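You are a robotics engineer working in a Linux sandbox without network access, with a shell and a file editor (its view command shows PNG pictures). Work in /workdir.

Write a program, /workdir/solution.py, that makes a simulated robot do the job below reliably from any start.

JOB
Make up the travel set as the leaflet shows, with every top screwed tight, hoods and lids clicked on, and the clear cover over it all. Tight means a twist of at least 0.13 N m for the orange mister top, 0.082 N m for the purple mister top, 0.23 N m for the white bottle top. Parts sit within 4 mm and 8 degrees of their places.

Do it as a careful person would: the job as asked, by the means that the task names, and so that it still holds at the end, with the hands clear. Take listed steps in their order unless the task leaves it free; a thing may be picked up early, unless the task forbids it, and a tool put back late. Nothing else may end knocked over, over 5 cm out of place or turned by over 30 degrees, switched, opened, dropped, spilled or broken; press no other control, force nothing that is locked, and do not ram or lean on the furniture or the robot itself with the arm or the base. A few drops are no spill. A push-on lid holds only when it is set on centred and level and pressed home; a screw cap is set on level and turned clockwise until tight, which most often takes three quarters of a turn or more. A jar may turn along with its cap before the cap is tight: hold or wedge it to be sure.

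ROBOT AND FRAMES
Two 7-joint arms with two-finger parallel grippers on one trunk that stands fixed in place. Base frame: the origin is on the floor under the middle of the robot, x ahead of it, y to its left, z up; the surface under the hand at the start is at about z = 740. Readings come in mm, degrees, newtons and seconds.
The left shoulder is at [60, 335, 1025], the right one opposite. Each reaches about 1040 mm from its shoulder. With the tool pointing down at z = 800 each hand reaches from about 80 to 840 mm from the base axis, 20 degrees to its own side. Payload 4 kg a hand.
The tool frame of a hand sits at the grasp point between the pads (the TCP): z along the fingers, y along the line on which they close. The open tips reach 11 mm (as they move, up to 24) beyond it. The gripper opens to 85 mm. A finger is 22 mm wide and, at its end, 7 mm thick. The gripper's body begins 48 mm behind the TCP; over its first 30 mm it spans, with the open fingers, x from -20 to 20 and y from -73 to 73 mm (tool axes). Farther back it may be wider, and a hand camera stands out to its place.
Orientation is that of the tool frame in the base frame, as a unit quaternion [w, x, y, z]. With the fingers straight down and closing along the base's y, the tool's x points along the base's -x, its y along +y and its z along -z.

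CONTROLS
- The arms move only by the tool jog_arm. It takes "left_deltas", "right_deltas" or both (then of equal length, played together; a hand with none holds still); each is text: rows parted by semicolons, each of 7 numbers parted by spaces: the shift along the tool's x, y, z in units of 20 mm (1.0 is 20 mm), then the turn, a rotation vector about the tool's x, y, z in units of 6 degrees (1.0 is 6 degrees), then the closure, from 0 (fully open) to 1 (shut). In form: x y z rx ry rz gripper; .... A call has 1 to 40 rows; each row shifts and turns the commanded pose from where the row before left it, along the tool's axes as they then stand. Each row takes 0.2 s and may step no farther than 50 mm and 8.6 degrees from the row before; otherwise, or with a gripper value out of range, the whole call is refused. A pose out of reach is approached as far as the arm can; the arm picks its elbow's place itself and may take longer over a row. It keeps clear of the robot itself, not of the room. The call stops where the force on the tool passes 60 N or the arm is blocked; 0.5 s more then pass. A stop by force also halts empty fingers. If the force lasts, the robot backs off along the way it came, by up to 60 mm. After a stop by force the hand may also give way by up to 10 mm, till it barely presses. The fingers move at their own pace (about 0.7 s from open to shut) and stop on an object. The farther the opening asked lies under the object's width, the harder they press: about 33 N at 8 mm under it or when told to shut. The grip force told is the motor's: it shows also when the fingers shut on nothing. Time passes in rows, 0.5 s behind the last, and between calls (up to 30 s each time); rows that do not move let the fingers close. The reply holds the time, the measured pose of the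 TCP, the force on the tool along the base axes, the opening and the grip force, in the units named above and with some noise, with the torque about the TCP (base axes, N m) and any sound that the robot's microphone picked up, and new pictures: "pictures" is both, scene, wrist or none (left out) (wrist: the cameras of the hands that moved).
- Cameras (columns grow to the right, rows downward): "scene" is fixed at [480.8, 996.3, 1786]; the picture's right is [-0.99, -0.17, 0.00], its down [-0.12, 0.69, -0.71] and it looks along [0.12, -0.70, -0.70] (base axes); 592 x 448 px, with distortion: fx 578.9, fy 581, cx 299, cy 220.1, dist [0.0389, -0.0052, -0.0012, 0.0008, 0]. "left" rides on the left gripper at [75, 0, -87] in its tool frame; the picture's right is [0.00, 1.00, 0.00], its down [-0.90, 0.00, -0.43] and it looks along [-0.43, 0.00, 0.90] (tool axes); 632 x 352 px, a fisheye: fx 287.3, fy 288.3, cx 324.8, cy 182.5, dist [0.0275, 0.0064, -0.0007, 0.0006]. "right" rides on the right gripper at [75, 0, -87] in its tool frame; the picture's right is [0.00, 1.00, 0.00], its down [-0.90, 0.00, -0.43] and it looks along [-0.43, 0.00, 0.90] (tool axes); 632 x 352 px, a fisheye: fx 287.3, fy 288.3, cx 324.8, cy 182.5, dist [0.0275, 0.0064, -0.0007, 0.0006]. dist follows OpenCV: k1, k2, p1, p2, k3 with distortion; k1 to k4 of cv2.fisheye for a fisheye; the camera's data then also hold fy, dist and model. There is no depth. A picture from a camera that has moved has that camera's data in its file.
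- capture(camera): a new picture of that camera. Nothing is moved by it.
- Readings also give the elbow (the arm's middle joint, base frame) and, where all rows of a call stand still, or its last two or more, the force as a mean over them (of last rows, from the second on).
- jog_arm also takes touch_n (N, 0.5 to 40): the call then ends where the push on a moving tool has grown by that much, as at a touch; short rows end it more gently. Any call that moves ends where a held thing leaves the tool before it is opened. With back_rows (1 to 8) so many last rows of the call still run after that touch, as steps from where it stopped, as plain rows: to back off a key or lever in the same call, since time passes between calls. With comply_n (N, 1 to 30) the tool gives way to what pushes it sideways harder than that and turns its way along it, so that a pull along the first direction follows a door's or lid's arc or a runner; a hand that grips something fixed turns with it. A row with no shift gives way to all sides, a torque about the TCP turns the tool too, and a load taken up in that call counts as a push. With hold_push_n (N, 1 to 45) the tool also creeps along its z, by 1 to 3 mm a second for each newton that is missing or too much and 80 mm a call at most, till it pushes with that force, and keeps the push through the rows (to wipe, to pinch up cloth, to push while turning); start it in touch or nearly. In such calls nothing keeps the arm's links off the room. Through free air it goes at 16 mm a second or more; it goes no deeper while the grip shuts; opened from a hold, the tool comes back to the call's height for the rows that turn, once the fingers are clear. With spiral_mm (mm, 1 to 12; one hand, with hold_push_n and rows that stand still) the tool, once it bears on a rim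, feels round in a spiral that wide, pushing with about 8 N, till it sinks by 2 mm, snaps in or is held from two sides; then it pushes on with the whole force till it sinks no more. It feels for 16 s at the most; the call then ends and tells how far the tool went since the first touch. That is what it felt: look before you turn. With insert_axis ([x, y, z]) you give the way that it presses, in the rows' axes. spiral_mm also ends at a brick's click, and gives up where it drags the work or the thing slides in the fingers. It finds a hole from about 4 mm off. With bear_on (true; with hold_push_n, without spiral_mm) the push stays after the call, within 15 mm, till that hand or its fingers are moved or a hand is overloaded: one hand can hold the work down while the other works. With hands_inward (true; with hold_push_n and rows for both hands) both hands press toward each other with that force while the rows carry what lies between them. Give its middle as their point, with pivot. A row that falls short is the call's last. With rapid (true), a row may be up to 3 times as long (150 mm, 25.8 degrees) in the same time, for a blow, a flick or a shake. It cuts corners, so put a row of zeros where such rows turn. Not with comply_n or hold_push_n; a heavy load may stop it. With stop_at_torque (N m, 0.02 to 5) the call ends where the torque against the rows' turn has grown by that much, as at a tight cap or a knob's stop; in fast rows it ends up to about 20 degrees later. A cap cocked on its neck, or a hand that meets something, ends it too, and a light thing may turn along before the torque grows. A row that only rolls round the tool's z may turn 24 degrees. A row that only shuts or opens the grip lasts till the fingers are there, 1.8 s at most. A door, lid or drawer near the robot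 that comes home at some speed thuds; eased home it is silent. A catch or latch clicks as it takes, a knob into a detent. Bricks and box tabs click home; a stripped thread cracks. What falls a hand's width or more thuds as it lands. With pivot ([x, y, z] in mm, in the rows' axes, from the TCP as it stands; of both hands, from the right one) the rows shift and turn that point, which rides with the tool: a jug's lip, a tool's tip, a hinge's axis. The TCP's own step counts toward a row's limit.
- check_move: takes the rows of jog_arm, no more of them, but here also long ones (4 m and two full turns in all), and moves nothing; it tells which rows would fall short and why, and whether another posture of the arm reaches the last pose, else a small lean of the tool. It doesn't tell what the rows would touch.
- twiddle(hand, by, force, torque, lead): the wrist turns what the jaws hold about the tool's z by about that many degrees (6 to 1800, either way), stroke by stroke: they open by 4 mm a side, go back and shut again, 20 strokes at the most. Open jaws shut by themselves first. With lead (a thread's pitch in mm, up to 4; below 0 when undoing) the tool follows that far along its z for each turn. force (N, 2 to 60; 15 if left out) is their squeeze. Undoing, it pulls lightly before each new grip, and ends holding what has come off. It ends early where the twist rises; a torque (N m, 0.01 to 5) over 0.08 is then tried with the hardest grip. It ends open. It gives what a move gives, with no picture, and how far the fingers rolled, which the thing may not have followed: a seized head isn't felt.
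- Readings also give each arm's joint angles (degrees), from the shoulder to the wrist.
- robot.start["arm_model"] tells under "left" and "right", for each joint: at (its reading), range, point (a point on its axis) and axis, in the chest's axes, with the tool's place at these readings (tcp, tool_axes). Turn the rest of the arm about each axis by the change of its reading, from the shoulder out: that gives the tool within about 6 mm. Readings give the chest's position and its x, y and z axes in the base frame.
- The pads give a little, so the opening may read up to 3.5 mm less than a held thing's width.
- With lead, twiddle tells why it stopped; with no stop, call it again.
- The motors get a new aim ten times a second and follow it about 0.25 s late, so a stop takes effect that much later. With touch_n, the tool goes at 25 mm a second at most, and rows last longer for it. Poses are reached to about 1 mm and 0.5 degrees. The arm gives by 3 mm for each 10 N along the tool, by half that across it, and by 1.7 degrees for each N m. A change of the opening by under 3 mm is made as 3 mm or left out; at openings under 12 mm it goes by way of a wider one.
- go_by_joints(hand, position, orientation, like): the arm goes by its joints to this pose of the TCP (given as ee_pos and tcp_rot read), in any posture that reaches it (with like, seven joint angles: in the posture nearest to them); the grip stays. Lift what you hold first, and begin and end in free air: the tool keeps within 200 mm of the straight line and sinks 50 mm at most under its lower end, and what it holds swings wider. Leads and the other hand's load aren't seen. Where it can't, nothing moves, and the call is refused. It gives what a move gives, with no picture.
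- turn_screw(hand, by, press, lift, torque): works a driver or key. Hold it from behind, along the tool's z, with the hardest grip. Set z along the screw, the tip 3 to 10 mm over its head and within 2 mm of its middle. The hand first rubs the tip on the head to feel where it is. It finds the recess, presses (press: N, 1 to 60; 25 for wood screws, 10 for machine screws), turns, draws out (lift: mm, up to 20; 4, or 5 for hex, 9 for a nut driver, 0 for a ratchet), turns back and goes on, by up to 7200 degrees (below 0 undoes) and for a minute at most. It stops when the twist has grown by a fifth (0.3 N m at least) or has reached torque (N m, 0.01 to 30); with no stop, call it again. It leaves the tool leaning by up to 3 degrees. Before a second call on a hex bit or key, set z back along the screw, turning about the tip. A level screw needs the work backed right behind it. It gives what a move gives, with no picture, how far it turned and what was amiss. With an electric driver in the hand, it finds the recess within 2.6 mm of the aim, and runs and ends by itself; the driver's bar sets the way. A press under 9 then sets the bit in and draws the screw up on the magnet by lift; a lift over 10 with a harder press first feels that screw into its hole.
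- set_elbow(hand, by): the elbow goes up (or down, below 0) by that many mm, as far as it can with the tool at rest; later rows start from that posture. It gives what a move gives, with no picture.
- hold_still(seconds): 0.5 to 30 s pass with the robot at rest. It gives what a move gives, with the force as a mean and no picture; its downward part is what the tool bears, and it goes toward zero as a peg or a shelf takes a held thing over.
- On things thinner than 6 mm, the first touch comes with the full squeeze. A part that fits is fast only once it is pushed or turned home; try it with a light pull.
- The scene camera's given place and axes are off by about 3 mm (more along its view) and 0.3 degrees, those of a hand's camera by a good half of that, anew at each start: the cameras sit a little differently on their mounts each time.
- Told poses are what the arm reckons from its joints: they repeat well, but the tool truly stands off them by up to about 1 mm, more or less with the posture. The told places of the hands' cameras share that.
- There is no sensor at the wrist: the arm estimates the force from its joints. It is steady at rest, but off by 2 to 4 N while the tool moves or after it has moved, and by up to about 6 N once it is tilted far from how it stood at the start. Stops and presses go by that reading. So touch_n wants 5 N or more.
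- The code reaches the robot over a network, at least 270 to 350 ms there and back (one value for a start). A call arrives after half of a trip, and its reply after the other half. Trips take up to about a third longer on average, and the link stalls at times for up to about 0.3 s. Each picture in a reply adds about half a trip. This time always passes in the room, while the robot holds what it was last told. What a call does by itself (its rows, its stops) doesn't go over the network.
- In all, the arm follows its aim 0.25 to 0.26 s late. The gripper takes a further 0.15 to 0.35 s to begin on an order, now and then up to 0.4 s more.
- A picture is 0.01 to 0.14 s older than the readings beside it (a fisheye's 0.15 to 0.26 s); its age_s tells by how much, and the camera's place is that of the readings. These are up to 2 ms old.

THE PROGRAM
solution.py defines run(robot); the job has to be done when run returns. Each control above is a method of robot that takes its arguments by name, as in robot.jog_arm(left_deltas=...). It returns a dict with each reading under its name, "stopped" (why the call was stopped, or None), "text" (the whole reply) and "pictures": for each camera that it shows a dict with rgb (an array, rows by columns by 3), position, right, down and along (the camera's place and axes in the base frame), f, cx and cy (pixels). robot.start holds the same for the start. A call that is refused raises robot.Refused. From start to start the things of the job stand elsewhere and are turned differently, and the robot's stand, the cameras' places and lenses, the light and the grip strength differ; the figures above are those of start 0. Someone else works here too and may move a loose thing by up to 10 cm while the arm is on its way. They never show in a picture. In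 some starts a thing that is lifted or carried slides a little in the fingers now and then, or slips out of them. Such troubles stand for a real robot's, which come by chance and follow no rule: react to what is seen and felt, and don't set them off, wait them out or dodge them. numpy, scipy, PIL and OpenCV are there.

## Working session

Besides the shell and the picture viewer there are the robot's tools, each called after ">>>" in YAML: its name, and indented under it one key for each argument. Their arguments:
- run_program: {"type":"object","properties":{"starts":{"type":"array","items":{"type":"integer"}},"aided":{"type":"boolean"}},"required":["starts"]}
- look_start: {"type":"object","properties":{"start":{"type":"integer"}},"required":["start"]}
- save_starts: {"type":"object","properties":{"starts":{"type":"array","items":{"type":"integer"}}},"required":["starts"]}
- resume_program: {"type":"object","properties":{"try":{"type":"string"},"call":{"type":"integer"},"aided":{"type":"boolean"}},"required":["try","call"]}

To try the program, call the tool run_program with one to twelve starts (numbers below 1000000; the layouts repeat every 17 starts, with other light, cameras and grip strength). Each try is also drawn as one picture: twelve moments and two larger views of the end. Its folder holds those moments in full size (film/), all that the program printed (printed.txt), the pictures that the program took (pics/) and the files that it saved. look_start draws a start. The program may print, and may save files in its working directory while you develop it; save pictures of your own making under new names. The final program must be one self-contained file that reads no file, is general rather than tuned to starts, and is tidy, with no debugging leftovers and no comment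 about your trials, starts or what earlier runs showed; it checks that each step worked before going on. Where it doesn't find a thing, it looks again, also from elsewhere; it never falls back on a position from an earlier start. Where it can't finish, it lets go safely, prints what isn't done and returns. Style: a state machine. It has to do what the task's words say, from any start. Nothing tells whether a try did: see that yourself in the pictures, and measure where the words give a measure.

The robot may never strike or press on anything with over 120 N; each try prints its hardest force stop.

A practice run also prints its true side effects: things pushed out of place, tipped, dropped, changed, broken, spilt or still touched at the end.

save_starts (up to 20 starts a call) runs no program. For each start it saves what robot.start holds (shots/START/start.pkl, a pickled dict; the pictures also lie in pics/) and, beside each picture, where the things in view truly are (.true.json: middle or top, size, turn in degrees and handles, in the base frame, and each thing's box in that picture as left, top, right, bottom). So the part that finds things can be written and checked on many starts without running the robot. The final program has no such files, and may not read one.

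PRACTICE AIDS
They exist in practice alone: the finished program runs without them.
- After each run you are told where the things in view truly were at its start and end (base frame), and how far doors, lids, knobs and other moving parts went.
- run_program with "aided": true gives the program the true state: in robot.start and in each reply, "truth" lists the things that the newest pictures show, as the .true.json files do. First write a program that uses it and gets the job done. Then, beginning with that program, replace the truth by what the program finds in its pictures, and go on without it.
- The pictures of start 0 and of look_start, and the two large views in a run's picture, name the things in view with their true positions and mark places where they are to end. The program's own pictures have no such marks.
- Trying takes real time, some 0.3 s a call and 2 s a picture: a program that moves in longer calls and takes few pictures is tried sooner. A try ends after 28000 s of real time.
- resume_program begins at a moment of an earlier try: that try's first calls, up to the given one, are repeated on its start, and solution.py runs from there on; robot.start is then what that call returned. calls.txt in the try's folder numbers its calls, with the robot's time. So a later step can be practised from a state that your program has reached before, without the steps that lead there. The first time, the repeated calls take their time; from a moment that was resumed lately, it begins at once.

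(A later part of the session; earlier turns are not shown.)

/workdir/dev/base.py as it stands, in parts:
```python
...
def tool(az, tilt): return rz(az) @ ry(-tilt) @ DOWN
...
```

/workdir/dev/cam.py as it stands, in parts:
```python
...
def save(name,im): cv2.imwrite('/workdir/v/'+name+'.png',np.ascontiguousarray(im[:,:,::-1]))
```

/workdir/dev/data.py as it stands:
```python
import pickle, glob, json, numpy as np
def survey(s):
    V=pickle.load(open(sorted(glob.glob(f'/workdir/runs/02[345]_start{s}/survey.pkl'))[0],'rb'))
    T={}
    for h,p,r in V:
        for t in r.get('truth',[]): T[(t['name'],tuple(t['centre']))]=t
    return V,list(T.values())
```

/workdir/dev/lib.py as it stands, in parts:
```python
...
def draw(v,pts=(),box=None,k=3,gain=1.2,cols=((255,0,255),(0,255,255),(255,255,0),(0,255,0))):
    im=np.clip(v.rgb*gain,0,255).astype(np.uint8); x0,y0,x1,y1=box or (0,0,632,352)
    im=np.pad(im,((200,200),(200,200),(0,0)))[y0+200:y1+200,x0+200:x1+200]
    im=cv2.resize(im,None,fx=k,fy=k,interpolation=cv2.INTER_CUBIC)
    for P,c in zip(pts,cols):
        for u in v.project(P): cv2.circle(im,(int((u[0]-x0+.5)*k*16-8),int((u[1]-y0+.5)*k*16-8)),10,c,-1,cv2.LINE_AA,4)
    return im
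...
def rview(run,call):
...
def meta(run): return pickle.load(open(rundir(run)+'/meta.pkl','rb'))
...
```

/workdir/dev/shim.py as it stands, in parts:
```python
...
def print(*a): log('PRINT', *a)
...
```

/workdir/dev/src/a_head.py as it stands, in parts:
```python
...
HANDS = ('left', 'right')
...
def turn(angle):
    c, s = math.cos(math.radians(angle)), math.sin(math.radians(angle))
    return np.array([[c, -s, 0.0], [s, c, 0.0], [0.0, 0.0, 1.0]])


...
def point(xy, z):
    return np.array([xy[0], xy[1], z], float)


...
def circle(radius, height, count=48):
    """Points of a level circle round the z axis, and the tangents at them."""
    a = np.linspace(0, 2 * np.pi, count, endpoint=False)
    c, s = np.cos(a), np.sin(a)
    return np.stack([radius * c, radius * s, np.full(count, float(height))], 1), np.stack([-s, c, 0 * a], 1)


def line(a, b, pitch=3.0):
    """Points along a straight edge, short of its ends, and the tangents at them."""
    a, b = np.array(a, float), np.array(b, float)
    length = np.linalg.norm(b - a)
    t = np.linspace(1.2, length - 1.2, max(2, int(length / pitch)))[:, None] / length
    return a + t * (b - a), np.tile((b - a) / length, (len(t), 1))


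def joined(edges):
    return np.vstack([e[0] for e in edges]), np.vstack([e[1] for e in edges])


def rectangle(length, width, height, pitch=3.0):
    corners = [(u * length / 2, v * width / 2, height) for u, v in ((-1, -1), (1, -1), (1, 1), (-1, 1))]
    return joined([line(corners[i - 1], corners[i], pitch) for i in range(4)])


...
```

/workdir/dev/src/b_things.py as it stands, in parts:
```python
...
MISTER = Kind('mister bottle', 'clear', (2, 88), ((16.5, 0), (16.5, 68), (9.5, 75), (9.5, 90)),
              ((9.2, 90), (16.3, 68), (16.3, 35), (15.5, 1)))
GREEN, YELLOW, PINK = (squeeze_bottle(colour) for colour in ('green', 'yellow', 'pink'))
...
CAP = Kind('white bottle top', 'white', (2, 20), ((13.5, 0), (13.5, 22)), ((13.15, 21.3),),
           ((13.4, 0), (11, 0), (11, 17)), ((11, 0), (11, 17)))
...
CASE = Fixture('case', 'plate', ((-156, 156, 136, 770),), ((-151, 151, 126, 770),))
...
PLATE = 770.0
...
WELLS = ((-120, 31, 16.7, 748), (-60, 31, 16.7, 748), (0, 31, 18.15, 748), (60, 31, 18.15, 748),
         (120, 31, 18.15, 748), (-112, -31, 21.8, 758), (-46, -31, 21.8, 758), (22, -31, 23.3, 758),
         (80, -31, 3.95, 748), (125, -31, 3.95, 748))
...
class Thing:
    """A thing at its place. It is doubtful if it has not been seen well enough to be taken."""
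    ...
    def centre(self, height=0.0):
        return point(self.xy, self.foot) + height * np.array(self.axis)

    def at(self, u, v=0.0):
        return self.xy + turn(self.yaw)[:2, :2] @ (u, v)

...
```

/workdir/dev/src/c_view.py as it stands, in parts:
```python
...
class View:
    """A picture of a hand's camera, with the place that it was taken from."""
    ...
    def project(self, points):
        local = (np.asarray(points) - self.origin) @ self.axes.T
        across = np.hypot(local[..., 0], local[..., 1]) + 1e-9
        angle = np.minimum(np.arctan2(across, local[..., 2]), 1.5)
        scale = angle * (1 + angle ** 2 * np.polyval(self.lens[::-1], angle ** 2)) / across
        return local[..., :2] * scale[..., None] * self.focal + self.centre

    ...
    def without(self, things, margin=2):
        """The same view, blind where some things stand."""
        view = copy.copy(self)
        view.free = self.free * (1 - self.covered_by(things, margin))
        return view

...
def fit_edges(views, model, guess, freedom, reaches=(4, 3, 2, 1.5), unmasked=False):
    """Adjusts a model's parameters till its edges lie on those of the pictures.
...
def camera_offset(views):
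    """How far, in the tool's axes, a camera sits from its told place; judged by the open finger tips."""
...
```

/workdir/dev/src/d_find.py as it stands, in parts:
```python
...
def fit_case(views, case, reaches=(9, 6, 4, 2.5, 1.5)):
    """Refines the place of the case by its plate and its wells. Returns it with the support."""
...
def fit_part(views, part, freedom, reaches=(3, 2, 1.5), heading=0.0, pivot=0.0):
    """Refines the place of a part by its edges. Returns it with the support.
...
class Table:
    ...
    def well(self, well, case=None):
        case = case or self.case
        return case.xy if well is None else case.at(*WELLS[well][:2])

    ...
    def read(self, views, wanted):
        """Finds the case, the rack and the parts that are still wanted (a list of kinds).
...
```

View /workdir/v/a.png

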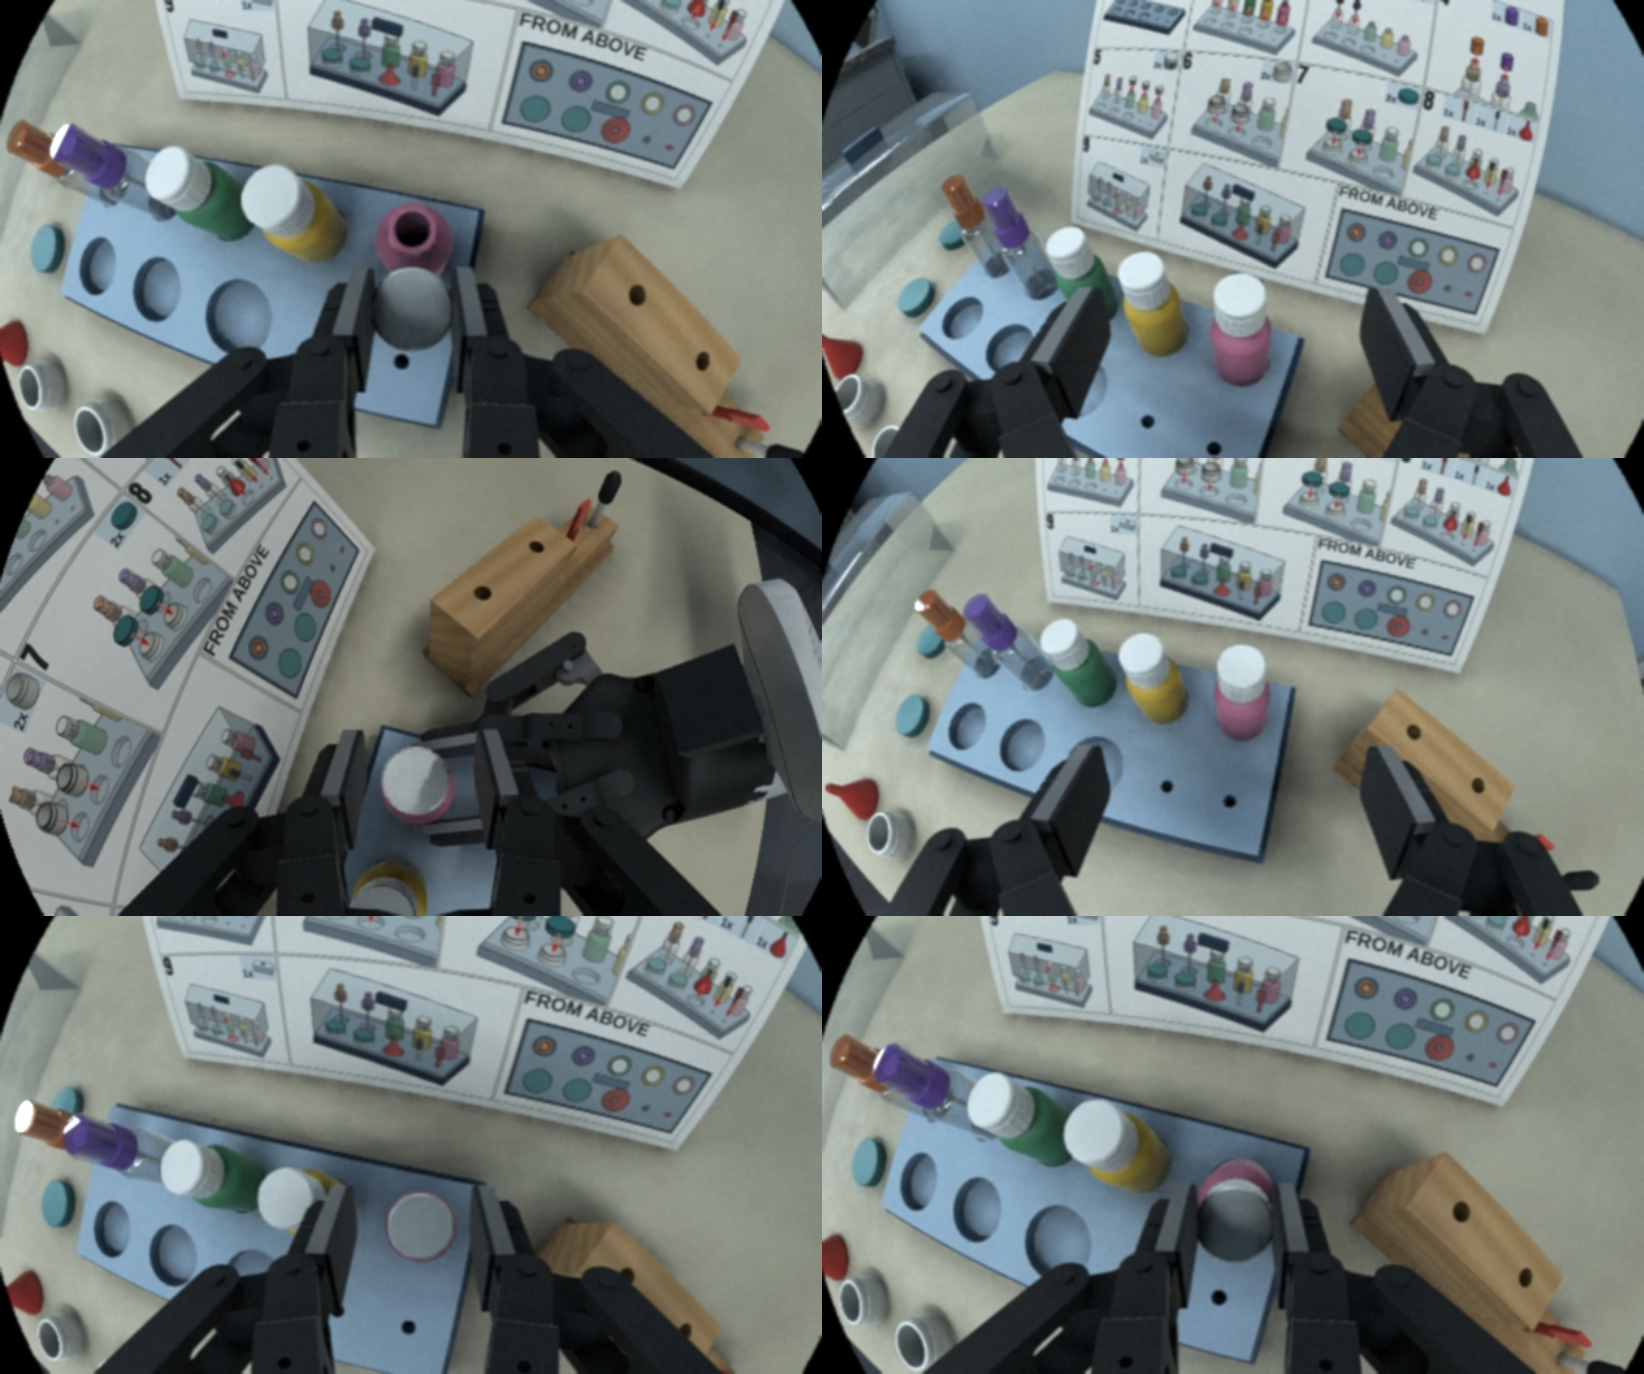

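```bash
cd /workdir; cat > /tmp/a.py <<'E'
exec(open('/workdir/dev/lib.py').read())
m=meta('042_start19')
for s in m['searches']:
    if 830<s[0][-1]<840:
        for t in s[-1]: print(t['name'],t['centre'],t['tilt'],t['foot_top_z'])
E
python /tmp/a.py; cd runs; grep -h '^ 8\(04\|10\|39\) .*truth' 042_start19/log.txt; cat ../dev/src/f_plan.py
```

```text
travel case [731.0, 39.0, 755.0] 0 [740.0, 770.0]
mister bottle [746.0, 163.0, 793.0] 0 [748.0, 838.0]
mister bottle [754.0, 104.0, 793.0] 0 [748.0, 838.0]
green squeeze bottle [763.0, 44.0, 791.0] 0 [748.0, 834.0]
yellow squeeze bottle [770.0, -15.0, 791.0] 0 [748.0, 834.0]
pink squeeze bottle [779.0, -75.0, 791.0] 0 [748.0, 834.0]
cream pot [552.0, 196.0, 755.0] 0 [740.0, 770.0]
cream pot [564.0, 109.0, 755.0] 0 [740.0, 770.0]
travel funnel [554.0, 273.0, 767.0] 0 [740.0, 794.0]
dropper [724.0, -343.0, 788.0] 0 [746.0, 831.0]
cream spatula [743.0, -297.0, 785.0] 0 [746.0, 824.0]
case cover [720.0, 443.0, 806.0] 0 [740.0, 872.0]
orange mister top [746.0, 163.0, 809.0] 0 [756.0, 862.0]
orange mister hood [746.0, 163.0, 854.0] 0 [842.0, 866.0]
purple mister top [754.0, 104.0, 809.0] 0 [756.0, 862.0]
purple mister hood [754.0, 104.0, 854.0] 0 [842.0, 866.0]
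 804     truth travel case [731, 39] y-82 t0 [740, 770]; orange mister [746, 163] y-174 t0 [756, 862]; purple mister [754, 104] y176 t0 [756, 862]
 810     truth travel case [731, 39] y-82 t0 [740, 770]; orange mister [746, 163] y-174 t0 [756, 862]; purple mister [754, 104] y176 t0 [756, 862]
 839     truth travel case [731, 39] y-82 t0 [740, 770]; orange mister [746, 163] y-174 t0 [756, 862]; purple mister [754, 104] y176 t0 [756, 862]


# ---------------------------------------------------------------------------------------------- planning

@dataclass(frozen=True)
class Hold:
    """How a part sits in a hand.

    With the part upright the hand has this lean, and the point between its tips is at this height over the
    part's foot and this far short of its axis.
    """
    lean: float
    height: float
    short: float = 0.0

    def pose(self, thing, heading, roll=0.0):
        pitch = pitch_of(thing.axis, heading)
        grip = thing.centre(self.height) - self.short * attitude(heading, -pitch, roll)[:, 0]
        return Pose(grip, heading, wrap(self.lean - pitch), roll)

    def serves(self, kind, tilt):
        """Whether a hand with this hold can leave a part on the table at a tilt."""
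        poses = [self.pose(tilted(kind, tilt, 0), heading) for heading in (0, 180)]
        return any(LEANS[0] < pose.lean < LEANS[1] and hand_at(pose, GRASPS[kind].loose)[:, 2].min() > TABLE + 1 for pose in poses)

    def contact(self, span):
        """The length along which the pads touch a stretch of the part."""
        heights = np.arange(*span) + 0.5
        x, _, z = attitude(0, self.lean).T @ (np.full_like(heights, self.short), 0 * heights, heights - self.height)
        return np.count_nonzero((np.abs(x) < 10.5) & (z < 10.5) & (z > -26))


@dataclass(frozen=True)
class Grasp:
    """How a kind of thing is taken.

    It has its width over a span of heights. Standing, it is gripped at one height and with one of the leans.
    Set down at one of the tilts it stands, falls onto its foot, or lies. If it stays on the rim of its place, it
    is tried in so many rings round the aim.
    """
    width: float
    span: tuple
    height: float
    leans: tuple = (37, 30, 44, 23, 14, 5)
    tilts: tuple = (0, 90)
    squeeze: float = 9.0
    rings: int = 2

    @property
    def wide(self):
        return self.width + 13

    @property
    def loose(self):
        return self.width + 7

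    @property
    def usual(self):
        """The holds for a standing part, each with its merit."""
        return [(-1.5 * rank, Hold(lean, self.height)) for rank, lean in enumerate(self.leans)]

    @property
    def possible(self):
        """All holds in which the pads have enough of the part, each with its merit."""
        low, high = self.span
        heights = np.linspace(low - 6, high + 6, 7)
        holds = [Hold(*values) for values in itertools.product(range(-175, 180, 10), heights, np.linspace(-10, 10, 7))]
        return [(min(hold.contact(self.span), 20) / 3 - abs(hold.height - (low + high) / 2) / 12, hold)
                for hold in holds if hold.contact(self.span) >= 6]


GRASPS = {MISTER: Grasp(33, (4, 66), 60), CAP: Grasp(27, (0, 22), 19, tilts=(0, 20, 90)),
          POT: Grasp(42.6, (0, 21), 28.5, (25, 32, 18, 8), (0, 25, 90), rings=1),
          LID: Grasp(45, (0, 11), 17, (25, 32, 39, 15, 5), (0, 45, 65, 86), rings=1),
          FUNNEL: Grasp(11, (36, 54), 52, (25, 32, 18, 8), (0, 35, 110), rings=0),
          DROPPER: Grasp(14, (57, 78), 70, (18, 24, 30), (90,)), SPATULA: Grasp(16, (53, 78), 68, (18, 24, 30), (90,)),
          COVER: Grasp(15.5, (115, 131), 131, (50, 44, 56), (0,), 12, rings=1),
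          **dict.fromkeys((GREEN, YELLOW, PINK), Grasp(36, (4, 62), 55)),
          **dict.fromkeys((ORANGE_TOP, PURPLE_TOP), Grasp(24, (0, 16), 17.5, tilts=(90,))),
          **dict.fromkeys(HOODS, Grasp(22, (0, 24), 19, tilts=(0, 15, 90), squeeze=5))}
# The least and the greatest lean of a hand at work.
LEANS = (-46, 71)
# A part that is set down with a greater tilt stays lying.
LYING = 80.0
# The hand that holds a bottle in its well does so with the very tips, this far short of the bottle's axis.
HOLD_BACK = 4.0


@dataclass(frozen=True)
class Step:
    """A part and its well. Heights of its foot: on the rim, set in, and fastened by a twist (N m) or a click."""
    kind: object
    well: int
    rim: float
    seat: float
    home: float = None
    twist: float = None

    def __str__(self):
        return self.kind.name + ('' if self.well is None else ' at well %d' % (self.well + 1))


STEPS = (*(Step(kind, well, PLATE, 748) for well, kind in enumerate((MISTER, MISTER, GREEN, YELLOW, PINK))),
         Step(ORANGE_TOP, 0, 838, 828, 824.5, 0.13), Step(PURPLE_TOP, 1, 838, 828, 824.5, 0.082),
         Step(ORANGE_HOOD, 0, 862.5, 843, 842), Step(PURPLE_HOOD, 1, 862.5, 843, 842),
         *(Step(CAP, well, 834, 825, 821, 0.23) for well in (2, 3, 4)),
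         *(Step(POT, well, PLATE, 758) for well in (5, 6)), *(Step(LID, well, 788, 782, 779) for well in (5, 6)),
         Step(FUNNEL, 7, PLATE, 758), Step(DROPPER, 8, PLATE, 748), Step(SPATULA, 9, PLATE, 748),
         Step(COVER, None, PLATE, 761))


@functools.cache
def tilted(kind, tilt, heading):
    """A part that rests on the table with its middle over the origin, and leans toward a heading."""
    return Thing.about(kind, np.zeros(3), -attitude(heading, -tilt)[:, 2], heading).resting(TABLE)


def hand_at(pose, opening):
    return pose.tcp + hand_points(round(opening)) @ pose.axes.T


def clearance(points, things, floor=TABLE):
    """The least distance of some points from the table and the things on it."""
    points = points[(points[:, 2] < 900) & (points[:, 0] > TABLE_EDGE - 25)]
    gaps = [25.0, points[:, 2].min(initial=900) - floor]
    for thing in things:
        reach = 175 if isinstance(thing.kind, Fixture) else 50 if thing.upright else 125
        near = points[np.abs(points[:, :2] - thing.xy).max(1) < reach]
        if len(near) and min(gaps) > 0:
            gaps.append(thing.distance(near).min())
    return min(gaps)


def around(xy, things):
    """The things other than the part that stands at a place."""
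    return [thing for thing in things if apart(thing.xy, xy) > 8 or thing.kind in (CASE, RACK)]


def headings(side, thing):
    """The headings of a hand whose fingers close squarely on a thing."""
    toward = bearing(side, thing.xy)
    if thing.kind in (SPATULA, COVER) and thing.tilt < 45:
        options = thing.yaw + np.array((90, 270) if thing.kind is SPATULA else (0, 180))
    elif thing.upright:
        options = toward + np.arange(-72, 73, 8)
    else:
        turns = np.arange(0, 360, 10)
        options = azimuth(thing.axis) + turns[np.abs(np.sin(np.radians(turns))) * math.hypot(*thing.axis[:2]) < 0.14]
    return [toward + aside for aside in wrap(options - toward) if abs(aside) <= 100]


def straight_rise(kind):
    """How far a part is lifted straight up, to come clear of its neighbours."""
    return 60 + 0.6 * kind.tail


def rate(side, pose, opening, thing, others):
    """How good a pose on a thing is to work in. It is less than 0 if the hand doesn't fit or can't rise from there."""
    rise = 1005 - pose.grip[2] if thing.kind is COVER else straight_rise(thing.kind)
    spare = min(pose.spare(side), pose.shifted(rise * UP).spare(side, FULL_REACH))
    if spare < 0 or not LEANS[0] < pose.lean < LEANS[1]:
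        return -1
    points = hand_at(pose, opening)
    if clearance(points, others if thing.kind is COVER else [thing] + others) < 1:
        return -1
    beside = [other for other in others if other.distance(point(pose.grip, TABLE)) > 0]
    aside = wrap(pose.heading - bearing(side, pose.grip))
    return (min(clearance(points, beside, 0), 12) + 4 * min(spare / 120, 1) + 3 * math.cos(math.radians(aside)) ** 3
            + 6 - abs(pose.roll) / 3)


def best_pose(side, thing, hold, opening, things, rolls=(0,)):
    """The best pose of a hand with a hold on a thing, after its rating."""
    others = around(thing.xy, things)
    poses = [hold.pose(thing, heading, roll) for heading in headings(side, thing) for roll in rolls]
    return max([(-1, None)] + [(rate(side, pose, opening, thing, others), pose) for pose in poses], key=lambda entry: entry[0])


def ways_to_take(part, holds, things):
    """The best ways to take a part, two for each hand and lean: (rating, merit, side, hold, pose)."""
    ways, rolls = {}, (0, 16, -16) if abs(part.tilt - 90) < 10 else (0,)
    for side, (merit, hold) in itertools.product(HANDS, sorted(holds, key=lambda entry: -entry[0])):
        found = ways.setdefault((side, hold.lean), [])
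        if len(found) < 2:
            rating, pose = best_pose(side, part, hold, GRASPS[part.kind].wide, things, rolls)
            if rating >= 0:
                found.append((rating, merit, side, hold, pose))
    return [way for found in ways.values() for way in found]


@dataclass(frozen=True)
class Transfer:
    """A hand, its hold, its poses for taking a part and for leaving it, and the part as it is left."""
    side: str
    hold: Hold
    take: Pose
    leave: Pose
    end: Thing


def best_transfer(ways, end, things):
    """The best of some ways to take a part that also serves for leaving it as the end stands. None if there is none."""
    plans = []
    for first, merit, side, hold, take in ways:
        second, leave = best_pose(side, end, hold, GRASPS[end.kind].loose, things)
        if second >= 0:
            plans.append((min(first, second) + 0.3 * max(first, second) + merit, Transfer(side, hold, take, leave, end)))
    return max(plans, key=lambda plan: plan[0])[1] if plans else None


def direct_transfer(part, goal, things):
    """The transfer that takes a part to its goal in one go, if there is one."""
    grasp = GRASPS[part.kind]
    plan = best_transfer(ways_to_take(part, grasp.usual, things), goal, things) if part.tilt < 20 else None
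    if plan is None and 0 not in grasp.tilts:
        holds = [(merit - hold.lean / 10, hold) for merit, hold in grasp.possible if 0 < hold.lean < 70]
        plan = best_transfer(ways_to_take(part, holds, things), goal, things)
    return plan


def free_spots(part, things, tilt=0.0):
    """The part, imagined with a tilt at the roomiest free places of the table's front, the best first."""
    chart, spots = Chart((TABLE_EDGE - 10, -500), (900, 500), 5), []
    ground = np.stack([chart.x, chart.y, np.full_like(chart.x, TABLE)], -1)
    room = np.min([chart.x - TABLE_EDGE] + [thing.distance(ground) for thing in things], 0).astype(np.float32)
    for yaw in range(0, 360, 45) if tilt else (0, -45, -90) if part.kind is COVER else (0,):
        model = tilted(part.kind, tilt, yaw)
        shadow = np.zeros((81, 81), np.uint8)
        cv2.fillConvexPoly(shadow, cv2.convexHull(np.round(model.surface()[:, :2] / chart.pitch + 40).astype(np.int32)), 1)
        left = cv2.erode(room, shadow)
        score = np.minimum(left, 50) + 30 - 0.03 * np.hypot(chart.x - part.xy[0], chart.y - part.xy[1])
        score *= (left > (25 if tilt else 12)) * (chart.x < 700) * (np.abs(chart.y) < 340)
        spots += [(value, replace(model, xy=model.xy + xy)) for xy, value in chart.peaks(score, 6 if tilt else 14, 45) if value > 0]
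    return [spot for _, spot in sorted(spots, key=lambda entry: -entry[0])]


def plan_transfer(part, goal, things, tilts):
    """The next move of a part: to its goal, or else to a spot, at one of some tilts, from which it gets there.

    None if there is no such move.
    """
    grasp, plan = GRASPS[part.kind], direct_transfer(part, goal, things)
    if plan or not tilts:
        return plan
    holds = [(merit + 8 * part.upright, hold) for merit, hold in grasp.usual] + (part.kind is not COVER) * grasp.possible
    for tilt in tilts:
        ways = ways_to_take(part, [(merit, hold) for merit, hold in holds if hold.serves(part.kind, tilt)], things)
        plans = (best_transfer(ways, spot, things) for spot in free_spots(part, things, tilt))
        for plan in itertools.islice(filter(None, plans), 16):
            spot = plan.end
            if tilt < LYING and plan_transfer(settled(spot), goal, things, ()):
                return plan
            if tilt > LYING and plan_transfer(spot, goal, things, [other for other in tilts if other < LYING]):
                return plan
    return None


def plan_setting_down(begun, load, part, goal, things):
    """Leads a transfer that has begun to a spot from which the part gets to its goal. None if there is no such spot."""
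    for spot in free_spots(part, things, GRASPS[part.kind].tilts[0]):
        plan = best_transfer([(0, 0, begun.side, load, begun.take)], spot, things)
        if plan and direct_transfer(spot, goal, things):
            return plan
    return None


def settled(part):
    """A tilted part as it stands on the table once it has fallen onto its foot."""
    return Thing(part.kind, part.middle[:2], TABLE, part.yaw)


def clear_height(start, end, opening, things, load=None, margin=10):
    """The lowest height, from that of the end on, at which the hand and its load (tool frame) get from start to end."""
    shares = np.linspace(0, 1, 2 + int(apart(start.grip, end.grip) / 15 + np.linalg.norm(start.turn_to(end)) / 8))
    height = end.grip[2]
    for pose in (start.toward(end, share) for share in shares):
        while height < 1020:
            level = pose.at_height(height)
            points = [hand_at(level, opening)] + ([] if load is None else [level.tcp + load @ level.axes.T])
            if clearance(np.vstack(points), things) >= margin:
                break
            height += 3
    return height


def viewpoints(side, part, things):
    """Poses from which a hand's camera sees a part from close by and from several sides."""
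    heading, poses = bearing(side, part.middle), []
    for farthest, aside in ((100, 0), (25, 90), (-25, 0), (25, -90)):
        for back in range(farthest, farthest - 76, -15):
            camera, lean = part.middle + turn(heading) @ (-back, aside, 175), 25 + back / 4
            pose = Pose(camera - attitude(heading, lean) @ CAMERA, heading, lean).within_reach(side)
            if pose.spare(side, FULL_REACH) > 0:
                break
        poses.append(pose)
    height = max(850, part.highest + 60, *(clear_height(a, b, 85, things, margin=25) for a, b in zip(poses, poses[1:])))
    return [pose.at_height(height).within_reach(side) for pose in poses]


def plan_screwing(top, case, things):
    """Chooses the hand that turns a top and the ends of its stroke, and the other hand's pose on the bottle."""
    grasp, plans = GRASPS[top.kind], []
    others = around(top.xy, things)
    across = wrap(case.yaw + 90, 180)
    for side, away in (('left', 1), ('right', -1)):
        holds = [Pose(point(top.xy, 795), across + away * angle, 70) for angle in range(20, -11, -5)]
        holds = [pose.shifted(-HOLD_BACK * pose.ahead) for pose in holds]
        hold = next((pose for pose in holds if clearance(hand_at(pose, 45), others) > 4), None)
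        if hold is None:
            continue
        other_hand = cKDTree(hand_at(hold, 36))
        for lean in (40, 46, 52, 58):
            stroke = []
            for heading in np.sort(hold.heading - away * np.arange(68, 121, 2.5))[::-1]:
                pose = Pose(point(top.xy, top.foot + grasp.height), heading, lean)
                points = hand_at(pose.shifted(-4 * UP), grasp.loose)
                fits = (pose.shifted(20 * UP).spare(side) > 0 and clearance(points, others) > 4
                        and other_hand.query(points, distance_upper_bound=20)[0].min() > 8)
                stroke = stroke + [pose] if fits else []
                if len(stroke) > 4:
                    plans.append((len(stroke) - 0.1 * lean, side, stroke[0], stroke[-1], hold))
    if not plans:
        raise Trouble('the hands have no room to screw on the ' + top.kind.name)
    return max(plans, key=lambda plan: plan[0])[1:]
```

```bash
cd /workdir; cat > /tmp/a.py <<'E'
exec(open('/workdir/dev/lib.py').read())
R='042_start19/'
V=[rview(R,c) for c in (832,833,834,835)]
for z in (821,825,829,833.4):
    p,s=fit_part(V,Thing(CAP,np.array([778.5,-73.1]),z),(2,2,0.1,0.1,0.1,0)); print(z,p.xy,p.foot,s)
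    p,s=fit_part(V,Thing(CAP,np.array([770.,-14]),z),(2,2,0.1,0.1,0.1,0)); print('   yellow',z,p.xy,p.foot,s)
ims=[]
for v in V+[rview(R,804),rview(R,810)]:
    pts=[]
    for z in (825,833.4):
        t=Thing(CAP,np.array([778.5,-73.1]),z); pts.append(t.centre()+np.vstack([circle(13.4,21.5,24)[0],circle(13.4,0,24)[0]]))
    u=v.project(np.array([[778.5,-73.1,835]]))[0].astype(int)
    ims.append(draw(v,pts,(u[0]-55,u[1]-55,u[0]+55,u[1]+55),k=5))
save('a',np.vstack([np.hstack(ims[:3]),np.hstack(ims[3:])]))
E
python /tmp/a.py; cat dev/src/c_view.py
```

```text
821 [778.61 -72.66] 821.0048765722842 0.33759482779153965
   yellow 821 [770.83 -13.83] 821.0024076073165 0.3531360973011364
825 [779.04 -72.4 ] 825.016147805966 0.505577645650724
   yellow 825 [770.03 -13.67] 825.0014064506822 0.3683773040771484
829 [778.04 -72.45] 828.9935008776428 0.40349977074599847
   yellow 829 [768.88 -13.84] 829.0295637644169 0.5292649355801669
833.4 [778.41 -72.88] 833.390321441214 0.5979439339986662
   yellow 833.4 [771.38 -14.44] 833.3965901544518 0.3960735321044922

# ------------------------------------------------------------------------------------------------ seeing

class View:
    """A picture of a hand's camera, with the place that it was taken from."""

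    def __init__(self, picture, tcp, tool, opening, offset=(0, 0, 0), white=None):
        self.picture, self.tcp, self.tool, self.opening = picture, tcp, tool, opening
        self.origin = np.asarray(picture['position'], float) + tool @ offset
        self.axes = np.array([picture['right'], picture['down'], picture['along']], float)
        self.focal = np.array([picture['f'], picture.get('fy', picture['f'])], float)
        self.centre = np.array([picture['cx'], picture['cy']], float) - 0.5
        self.lens = np.asarray(picture['dist'], float)
        self.rgb = cv2.GaussianBlur(picture['rgb'].astype(np.float32), (0, 0), 0.7)
        self.log = np.log(self.rgb + 6)
        self.framed = self._frame_mask()
        self.free = self.framed * (1 - self._finger_mask())
        self.table = self._table_colour(white)

    def project(self, points):
        local = (np.asarray(points) - self.origin) @ self.axes.T
        across = np.hypot(local[..., 0], local[..., 1]) + 1e-9
        angle = np.minimum(np.arctan2(across, local[..., 2]), 1.5)
        scale = angle * (1 + angle ** 2 * np.polyval(self.lens[::-1], angle ** 2)) / across
        return local[..., :2] * scale[..., None] * self.focal + self.centre

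    @staticmethod
    def sample(image, pixels):
        grid = np.asarray(pixels, np.float32)
        grid = grid if grid.ndim == 3 else grid.reshape(1, -1, 2)
        values = cv2.remap(image, grid[..., 0], grid[..., 1], cv2.INTER_LINEAR)
        return values.reshape(np.shape(pixels)[:-1] + image.shape[2:])

    def _frame_mask(self):
        rows, columns = np.indices(self.rgb.shape[:2])
        mask = (np.hypot(columns - self.centre[0], rows - self.centre[1]) < 1.08 * self.focal[0]).astype(np.float32)
        mask[:2] = mask[-2:] = mask[:, :2] = mask[:, -2:] = 0
        return mask

    def _finger_mask(self):
        mask = np.zeros(self.rgb.shape[:2], np.uint8)
        for corners in finger_corners(self.opening):
            between = (corners[:, None] + corners[None]).reshape(-1, 3) / 2
            pixels = self.project(self.tcp + between @ self.tool.T)
            cv2.fillConvexPoly(mask, cv2.convexHull(np.round(pixels).astype(np.int32)), 1)
        return cv2.dilate(mask, np.ones((7, 7), np.uint8)).astype(np.float32)

    def covered_by(self, things, margin=2):
        mask = np.zeros(self.rgb.shape[:2], np.uint8)
        for hull in (hull for thing in things for hull in thing.hulls()):
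            cv2.fillConvexPoly(mask, cv2.convexHull(np.round(self.project(hull)).astype(np.int32)), 1)
        return cv2.dilate(mask, np.ones((2 * margin + 1,) * 2, np.uint8)).astype(np.float32)

    def without(self, things, margin=2):
        """The same view, blind where some things stand."""
        view = copy.copy(self)
        view.free = self.free * (1 - self.covered_by(things, margin))
        return view

    def _table_colour(self, white):
        """Log colour of the bare table top, against which all other colours are judged."""
        x, y = np.meshgrid(np.arange(505, 900, 6.0), np.arange(-460, 560, 6.0))
        pixels = self.project(np.stack([x, y, np.full_like(x, TABLE)], -1))
        colours = self.sample(self.log, pixels)[self.sample(self.free, pixels) > 0.99]
        if len(colours) < 50:
            return np.full(3, 5.0) if white is None else white
        tint = chroma(colours)
        usual = np.median(tint, 0) if white is None else chroma(white)
        for _ in range(3):
            distance = np.linalg.norm(tint - usual, axis=1)
            bare = distance <= max(0.06, np.percentile(distance, 5))
            usual = np.median(tint[bare], 0)
        return np.median(colours[bare], 0)

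    def likeness(self, colour):
        """For each pixel, from 0 to 1, how well it matches a colour."""
        tint, spread, darkest, brightest = COLOURS[colour]
        relative = self.log - self.table.astype(np.float32)
        error = chroma(relative) - np.float32(tint)
        length = np.linalg.norm(tint)
        if length > 0.3:
            along = np.float32(tint) / length
            error = error - 0.5 * (error @ along)[..., None] * along
        light = relative[..., 1]
        beyond = np.maximum(0, np.maximum(darkest - light, light - brightest))
        match = np.exp(-0.5 * ((error ** 2).sum(-1) / spread ** 2 + (beyond / 0.15) ** 2))
        if colour == 'clear':
            glints = self.detail()[..., 1] ** 2
            match = match * 1.6 * glints / (glints + 0.015 ** 2 + 4 * np.median(glints[self.free > 0]))
        return match.astype(np.float32)

    def detail(self):
        """The fine structure of the picture without its soft shadows: all that there is to see of clear plastic."""
        grey = self.log.mean(2)
        around = cv2.GaussianBlur(grey * self.free, (0, 0), 2.5) / (cv2.GaussianBlur(self.free, (0, 0), 2.5) + 1e-4)
        return np.dstack([cv2.GaussianBlur((grey - around) * self.free, (0, 0), 0.6)] * 3)

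    def grain(self):
        """The crests of the picture's edges: each one's direction at twice its angle, shorter where it is faint."""
        gx, gy = (cv2.Sobel(self.log, -1, a, 1 - a, scale=0.125) for a in (1, 0))
        doubled = np.dstack([(gx * gx - gy * gy).sum(2), 2 * (gx * gy).sum(2)])
        energy, angle = np.linalg.norm(doubled, axis=2), np.arctan2(doubled[..., 1], doubled[..., 0]) / 2
        pixels, across = np.dstack(np.indices(energy.shape)[::-1]), np.dstack([np.cos(angle), np.sin(angle)])
        crest = energy >= np.maximum(self.sample(energy, pixels + across), self.sample(energy, pixels - across))
        return doubled * (crest / (energy + 0.025 ** 2 + 4 * np.median(energy[self.framed > 0])))[..., None]

    def edges(self, points, tangents, reach, mask=None):
        """Offsets (pixels, along the normals) of the picture's edges from a model's, and how clear they are."""
        pixels = self.project(points)
        along = unit(self.project(points + 0.2 * tangents) - pixels)
        normals = along[:, ::-1] * (1, -1)
        steps = np.arange(-reach - 1, reach + 1.01, 0.5)
        probe = pixels[:, None] + steps[None, :, None] * normals[:, None]
        profile = sum(self.sample(self.rgb, probe + k * along[:, None]) for k in (-1, 0, 1)) / 3
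        slope = np.linalg.norm(profile[:, 2:] - profile[:, :-2], axis=2)
        steps = steps[1:-1]
        inner = slope[:, 1:-1]
        peaks = inner * ((inner >= slope[:, :-2]) & (inner >= slope[:, 2:]))
        best = np.argmax(peaks * np.exp(-0.5 * (steps[1:-1] / reach) ** 2), axis=1)
        row = np.arange(len(points))
        before, peak, after = (slope[row, best + k] for k in (0, 1, 2))
        offsets = steps[best + 1] + 0.25 * np.clip((before - after) / (before - 2 * peak + after - 1e-6), -1, 1)
        contrast = peaks[row, best] / (0.04 * profile.mean((1, 2)) + 2.5)
        seen = self.sample(self.free if mask is None else mask, pixels) > 0.99
        return pixels, normals, offsets, seen * contrast ** 2 / (1 + contrast ** 2), seen


def chroma(log_colour):
    return log_colour[..., ::2] - log_colour[..., 1:2]


def fit_edges(views, model, guess, freedom, reaches=(4, 3, 2, 1.5), unmasked=False):
    """Adjusts a model's parameters till its edges lie on those of the pictures.

    model(parameters, view) gives points, their tangents and which of them the view can see. freedom is how far
    each parameter may be expected to lie from the guess. Returns the parameters and the share of the visible
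    model that an edge was found for.
    """
    guess, freedom = np.array(guess, float), np.array(freedom, float)
    values, support = guess.copy(), 0.0
    for reach in reaches:
        slopes, offsets, weights, visible = [], [], [], 0
        for view in views:
            points, tangents, shown = model(values, view)
            pixels, normals, offset, weight, seen = view.edges(points, tangents, reach, view.framed if unmasked else None)
            moved = [view.project(model(values + step, view)[0]) for step in 0.05 * np.eye(len(values))]
            slopes.append(np.stack([((m - pixels) * normals).sum(1) / 0.05 for m in moved], 1))
            offsets.append(offset)
            weights.append(weight * shown)
            visible += (seen * shown).sum()
        slopes, offsets, weights = np.vstack(slopes), np.concatenate(offsets), np.concatenate(weights)
        change = np.zeros(len(values))
        for tolerance in np.geomspace(reach, 0.5, 6):
            trust = weights / (1 + ((offsets - slopes @ change) / tolerance) ** 2) ** 2
            change = np.linalg.solve(slopes.T @ (slopes * trust[:, None]) + np.diag(freedom ** -2),
                                     slopes.T @ (trust * offsets) + (guess - values) / freedom ** 2)
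        values = values + change
        support = (weights * (np.abs(offsets - slopes @ change) < 1.0)).sum() / (visible + 4)
    return values, support


def camera_offset(views):
    """How far, in the tool's axes, a camera sits from its told place; judged by the open finger tips."""
    points, tangents = joined([line(a, b, 0.8) for s in (-1, 1) for a, b in (
        ((10.65, s * 42.6, 7.6), (10.65, s * 49.3, 7.6)), ((7, s * 42.6, 10.75), (-7, s * 42.6, 10.75)),
        ((10.65, s * 49.3, 6), (10.65, s * 49.3, -4)), ((-10.9, s * 42.6, 4), (-10.9, s * 42.6, -15)))])

    def model(offset, view):
        return view.tcp + (points - offset) @ view.tool.T, tangents @ view.tool.T, 1.0

    offset, support = fit_edges(views, model, (0, 0, 0), (2, 2, 3), (8, 5, 3, 2), unmasked=True)
    return offset if support > 0.3 else np.zeros(3)
```

View /workdir/v/a.png

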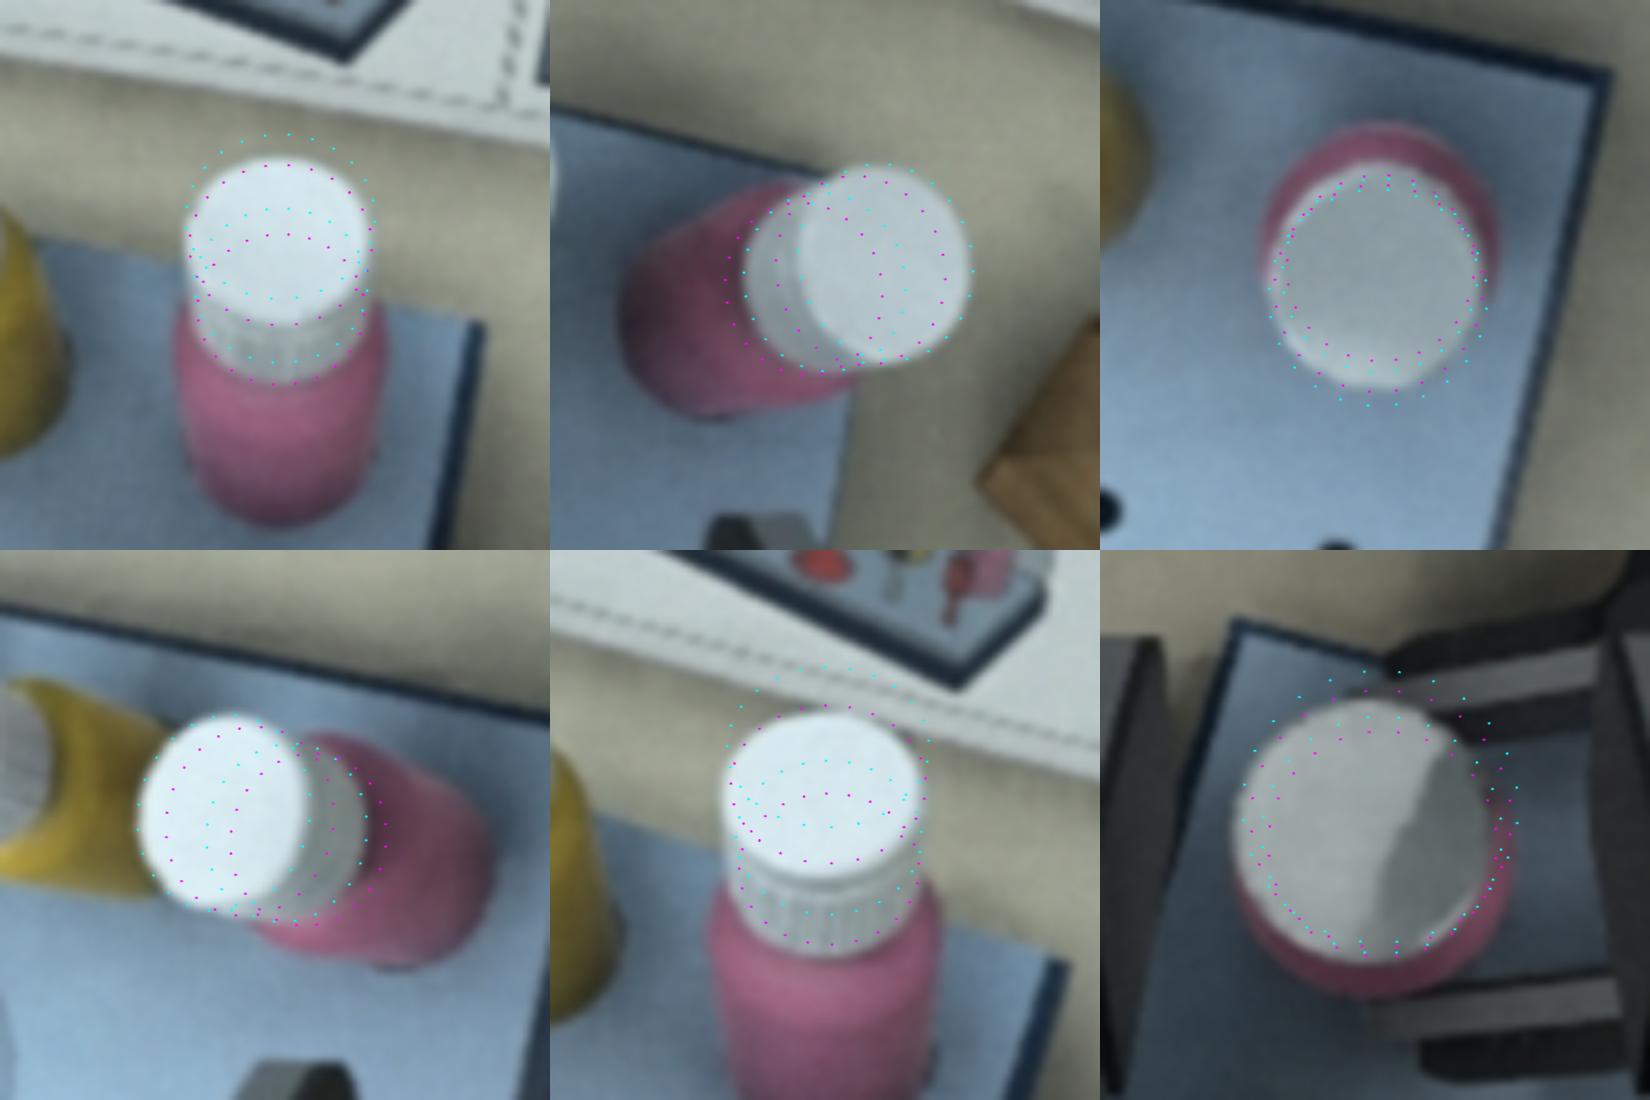

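```bash
cd /workdir; cat > /tmp/a.py <<'E'
exec(open('/workdir/dev/lib.py').read())
for d in sorted(glob.glob('/workdir/runs/04[12]_start*')):
    m=meta(d.split('/')[-1]); o={}
    for k,v in m.items():
        if isinstance(k,int) and v[6] is not None: o[v[0]]=v[5]
    along=np.array([-0.43,0,0.9]); down=np.array([-0.9,0,-0.43])
    print(d.split('/')[-1].ljust(12),*['%s along %5.1f down %5.1f side %5.1f |'%(s,o[s]@along,o[s]@down,o[s][1]) for s in HANDS])
E
python /tmp/a.py
```

```text
041_start0   left along  -2.3 down   1.1 side  -0.8 | right along  -1.6 down   2.5 side  -1.1 |
041_start10  left along   1.1 down   0.0 side   1.5 | right along  -0.3 down   0.0 side   1.7 |
041_start11  left along  -2.2 down   0.6 side  -0.1 | right along  -0.8 down   1.0 side  -0.5 |
041_start12  left along  -2.1 down   2.4 side  -2.2 | right along   0.9 down   0.4 side  -0.1 |
041_start13  left along  -0.5 down   2.1 side   1.1 | right along  -3.9 down   1.4 side   1.8 |
041_start14  left along   3.0 down  -0.3 side  -1.7 | right along   3.6 down   0.2 side  -0.7 |
041_start2   left along  -3.5 down   0.7 side  -0.5 | right along  -2.4 down   0.7 side   1.3 |
041_start5   left along   2.1 down  -2.4 side   0.5 | right along  -3.9 down  -1.1 side  -0.1 |
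041_start6   left along  -3.7 down   3.2 side  -0.5 | right along   0.3 down  -0.6 side   0.0 |
041_start7   left along   0.3 down   1.2 side   1.3 | right along  -2.1 down  -0.1 side   0.9 |
041_start8   left along  -0.8 down   0.0 side   1.1 | right along  -1.2 down  -2.6 side   0.3 |
041_start9   left along  -0.8 down   0.2 side   1.5 | right along   3.2 down   1.4 side   0.7 |
042_start1   left along  -1.3 down  -0.2 side   0.1 | right along  -1.3 down  -0.3 side   0.9 |
042_start15  left along  -3.7 down   1.7 side   2.2 | right along  -1.2 down   0.4 side  -1.4 |
042_start16  left along  -2.3 down  -1.2 side   0.4 | right along  -3.1 down   0.6 side  -1.6 |
042_start17  left along  -0.4 down  -1.1 side  -1.2 | right along  -3.6 down   2.5 side   1.3 |
042_start19  left along  -2.5 down   0.8 side  -0.0 | right along  -4.3 down   1.2 side   0.8 |
042_start20  left along  -0.2 down  -0.2 side   0.8 | right along  -0.2 down   1.4 side   0.1 |
042_start22  left along   3.3 down   0.6 side   1.2 | right along   3.1 down  -1.8 side  -1.9 |
042_start23  left along  -0.1 down   0.5 side  -0.1 | right along   1.1 down  -3.0 side  -0.5 |
042_start24  left along  -0.4 down  -0.7 side   0.3 | right along  -1.9 down   0.7 side  -1.2 |
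042_start25  left along  -2.3 down  -0.9 side   0.9 | right along  -0.8 down   0.2 side   1.3 |
042_start3   left along   3.6 down   1.3 side  -0.6 | right along   1.4 down  -0.8 side  -0.1 |
042_start4   left along   4.2 down   1.6 side  -1.6 | right along  -1.6 down   1.9 side  -0.4 |
```

```bash
cd /workdir; cat > /tmp/a.py <<'E'
exec(open('/workdir/dev/lib.py').read())
along=np.array([-0.43,0,0.9]); down=np.array([-0.9,0,-0.43])
def joint(V,case,contents):
    rims = [circle(r, PLATE, int(12 + 1.5 * r)) for _, _, r, _ in WELLS]
    points, tangents = joined([rectangle(302, 126, PLATE, 5)] + [(p + (*well[:2], 0), t) for (p, t), well in zip(rims, WELLS)])
    def model(values, view):
        axes = turn(values[2]); P=points @ axes.T + point(values, 0)
        R=view.tool@Rotation.from_rotvec(values[6:9],degrees=True).as_matrix()@view.tool.T
        return (P-view.origin-view.tool@values[3:6])@R+view.origin, tangents @ axes.T, 1.0
    v,s=fit_edges([v.without(contents,1) for v in V],model,(*case.xy,case.yaw,0,0,0,0,0,0),(8,8,4,4,4,6,.2,.2,.2),(9,6,4,2.5,1.5,1.5))
    return v,s
R='042_start19/'
case=Thing(CASE,np.array([731.,39]),740,-82)
cont=[Thing(k,case.at(*WELLS[i][:2]),748) for i,k in enumerate((MISTER,MISTER,GREEN,YELLOW,PINK))]
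for calls in ((832,833,834,835),(756,804,839),(756,804,832,833,834,835,839,838)):
    V=[rview(R,c) for c in calls]
    v,s=joint(V,case,cont); print(v,s,'along %.1f down %.1f'%(v[3:6]@along,v[3:6]@down))
for c in (756,804,832,833,834,835,839):
    p,s=fit_case([rview(R,c).without(cont,1)],case); print(c,p.xy,p.yaw,s)
# fingertips
m=meta(R); calls=[c for c in sorted(k for k in m if isinstance(k,int)) if m[c][0]=='right' and m[c][4]>84]
points, tangents = joined([line(a, b, 0.8) for s in (-1, 1) for a, b in (
        ((10.65, s * 42.6, 7.6), (10.65, s * 49.3, 7.6)), ((7, s * 42.6, 10.75), (-7, s * 42.6, 10.75)),
        ((10.65, s * 49.3, 6), (10.65, s * 49.3, -4)), ((-10.9, s * 42.6, 4), (-10.9, s * 42.6, -15)))])
ims=[]
for c in calls[:4]+calls[-8:]:
    v=rview(R,c); v0=View(v.picture,v.tcp,v.tool,v.opening); o=camera_offset([v0]); print(c,v.opening,'along %.1f down %.1f side %.1f'%(o@along,o@down,o[1]))
for c in (calls[0],833):
    v=rview(R,c); v=View(v.picture,v.tcp,v.tool,v.opening,m[833][5])
    ims.append(np.hstack([draw(v,[v.tcp+points@v.tool.T],b,k=8,gain=2) for b in ((165,190,265,290),(385,190,485,290))]))
save('a',np.vstack(ims))
E
python /tmp/a.py
```

```text
[731.06  40.91 -82.07  -4.16   0.06   5.36  -0.05   0.21   0.  ] 0.8774127791413163 along 6.6 down 1.4
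[733.8   34.3  -82.13  -2.99   7.49   5.98  -0.02   0.07   0.06] 0.8916359459412257 along 6.7 down 0.1
[734.15  33.94 -82.1   -2.71   7.84   6.22  -0.04  -0.     0.04] 0.8901819950774268 along 6.8 down -0.2
756 [729.67  40.91] -82.07672029070582 0.861626567365436
804 [725.97  38.83] -82.04719066929985 0.8658500186280708
832 [728.05  40.75] -82.00182057624777 0.8717446363609256
833 [730.81  40.88] -82.08577748899975 0.8732614413174716
834 [732.17  41.96] -82.0709963039371 0.8873499219662675
835 [730.23  42.61] -81.92694546875002 0.9250775023594798
839 [729.86  40.89] -82.01735199476926 0.9130973985460069
3 85.2 along -4.3 down 1.1 side 0.8
4 85.2 along -4.3 down 1.3 side 0.4
5 85.2 along -4.3 down 1.0 side 1.2
6 85.2 along -4.0 down 1.1 side 0.8
818 85.2 along 2.2 down 2.2 side 2.2
819 85.2 along -3.9 down 1.0 side 0.8
820 85.2 along -3.9 down 0.8 side 0.7
821 85.2 along -4.2 down 1.2 side 0.8
832 85.2 along -4.2 down 0.4 side 0.8
833 85.2 along -4.3 down 0.8 side 0.6
834 85.2 along -4.0 down 1.3 side 0.8
835 85.2 along -4.2 down 0.7 side 0.7
```

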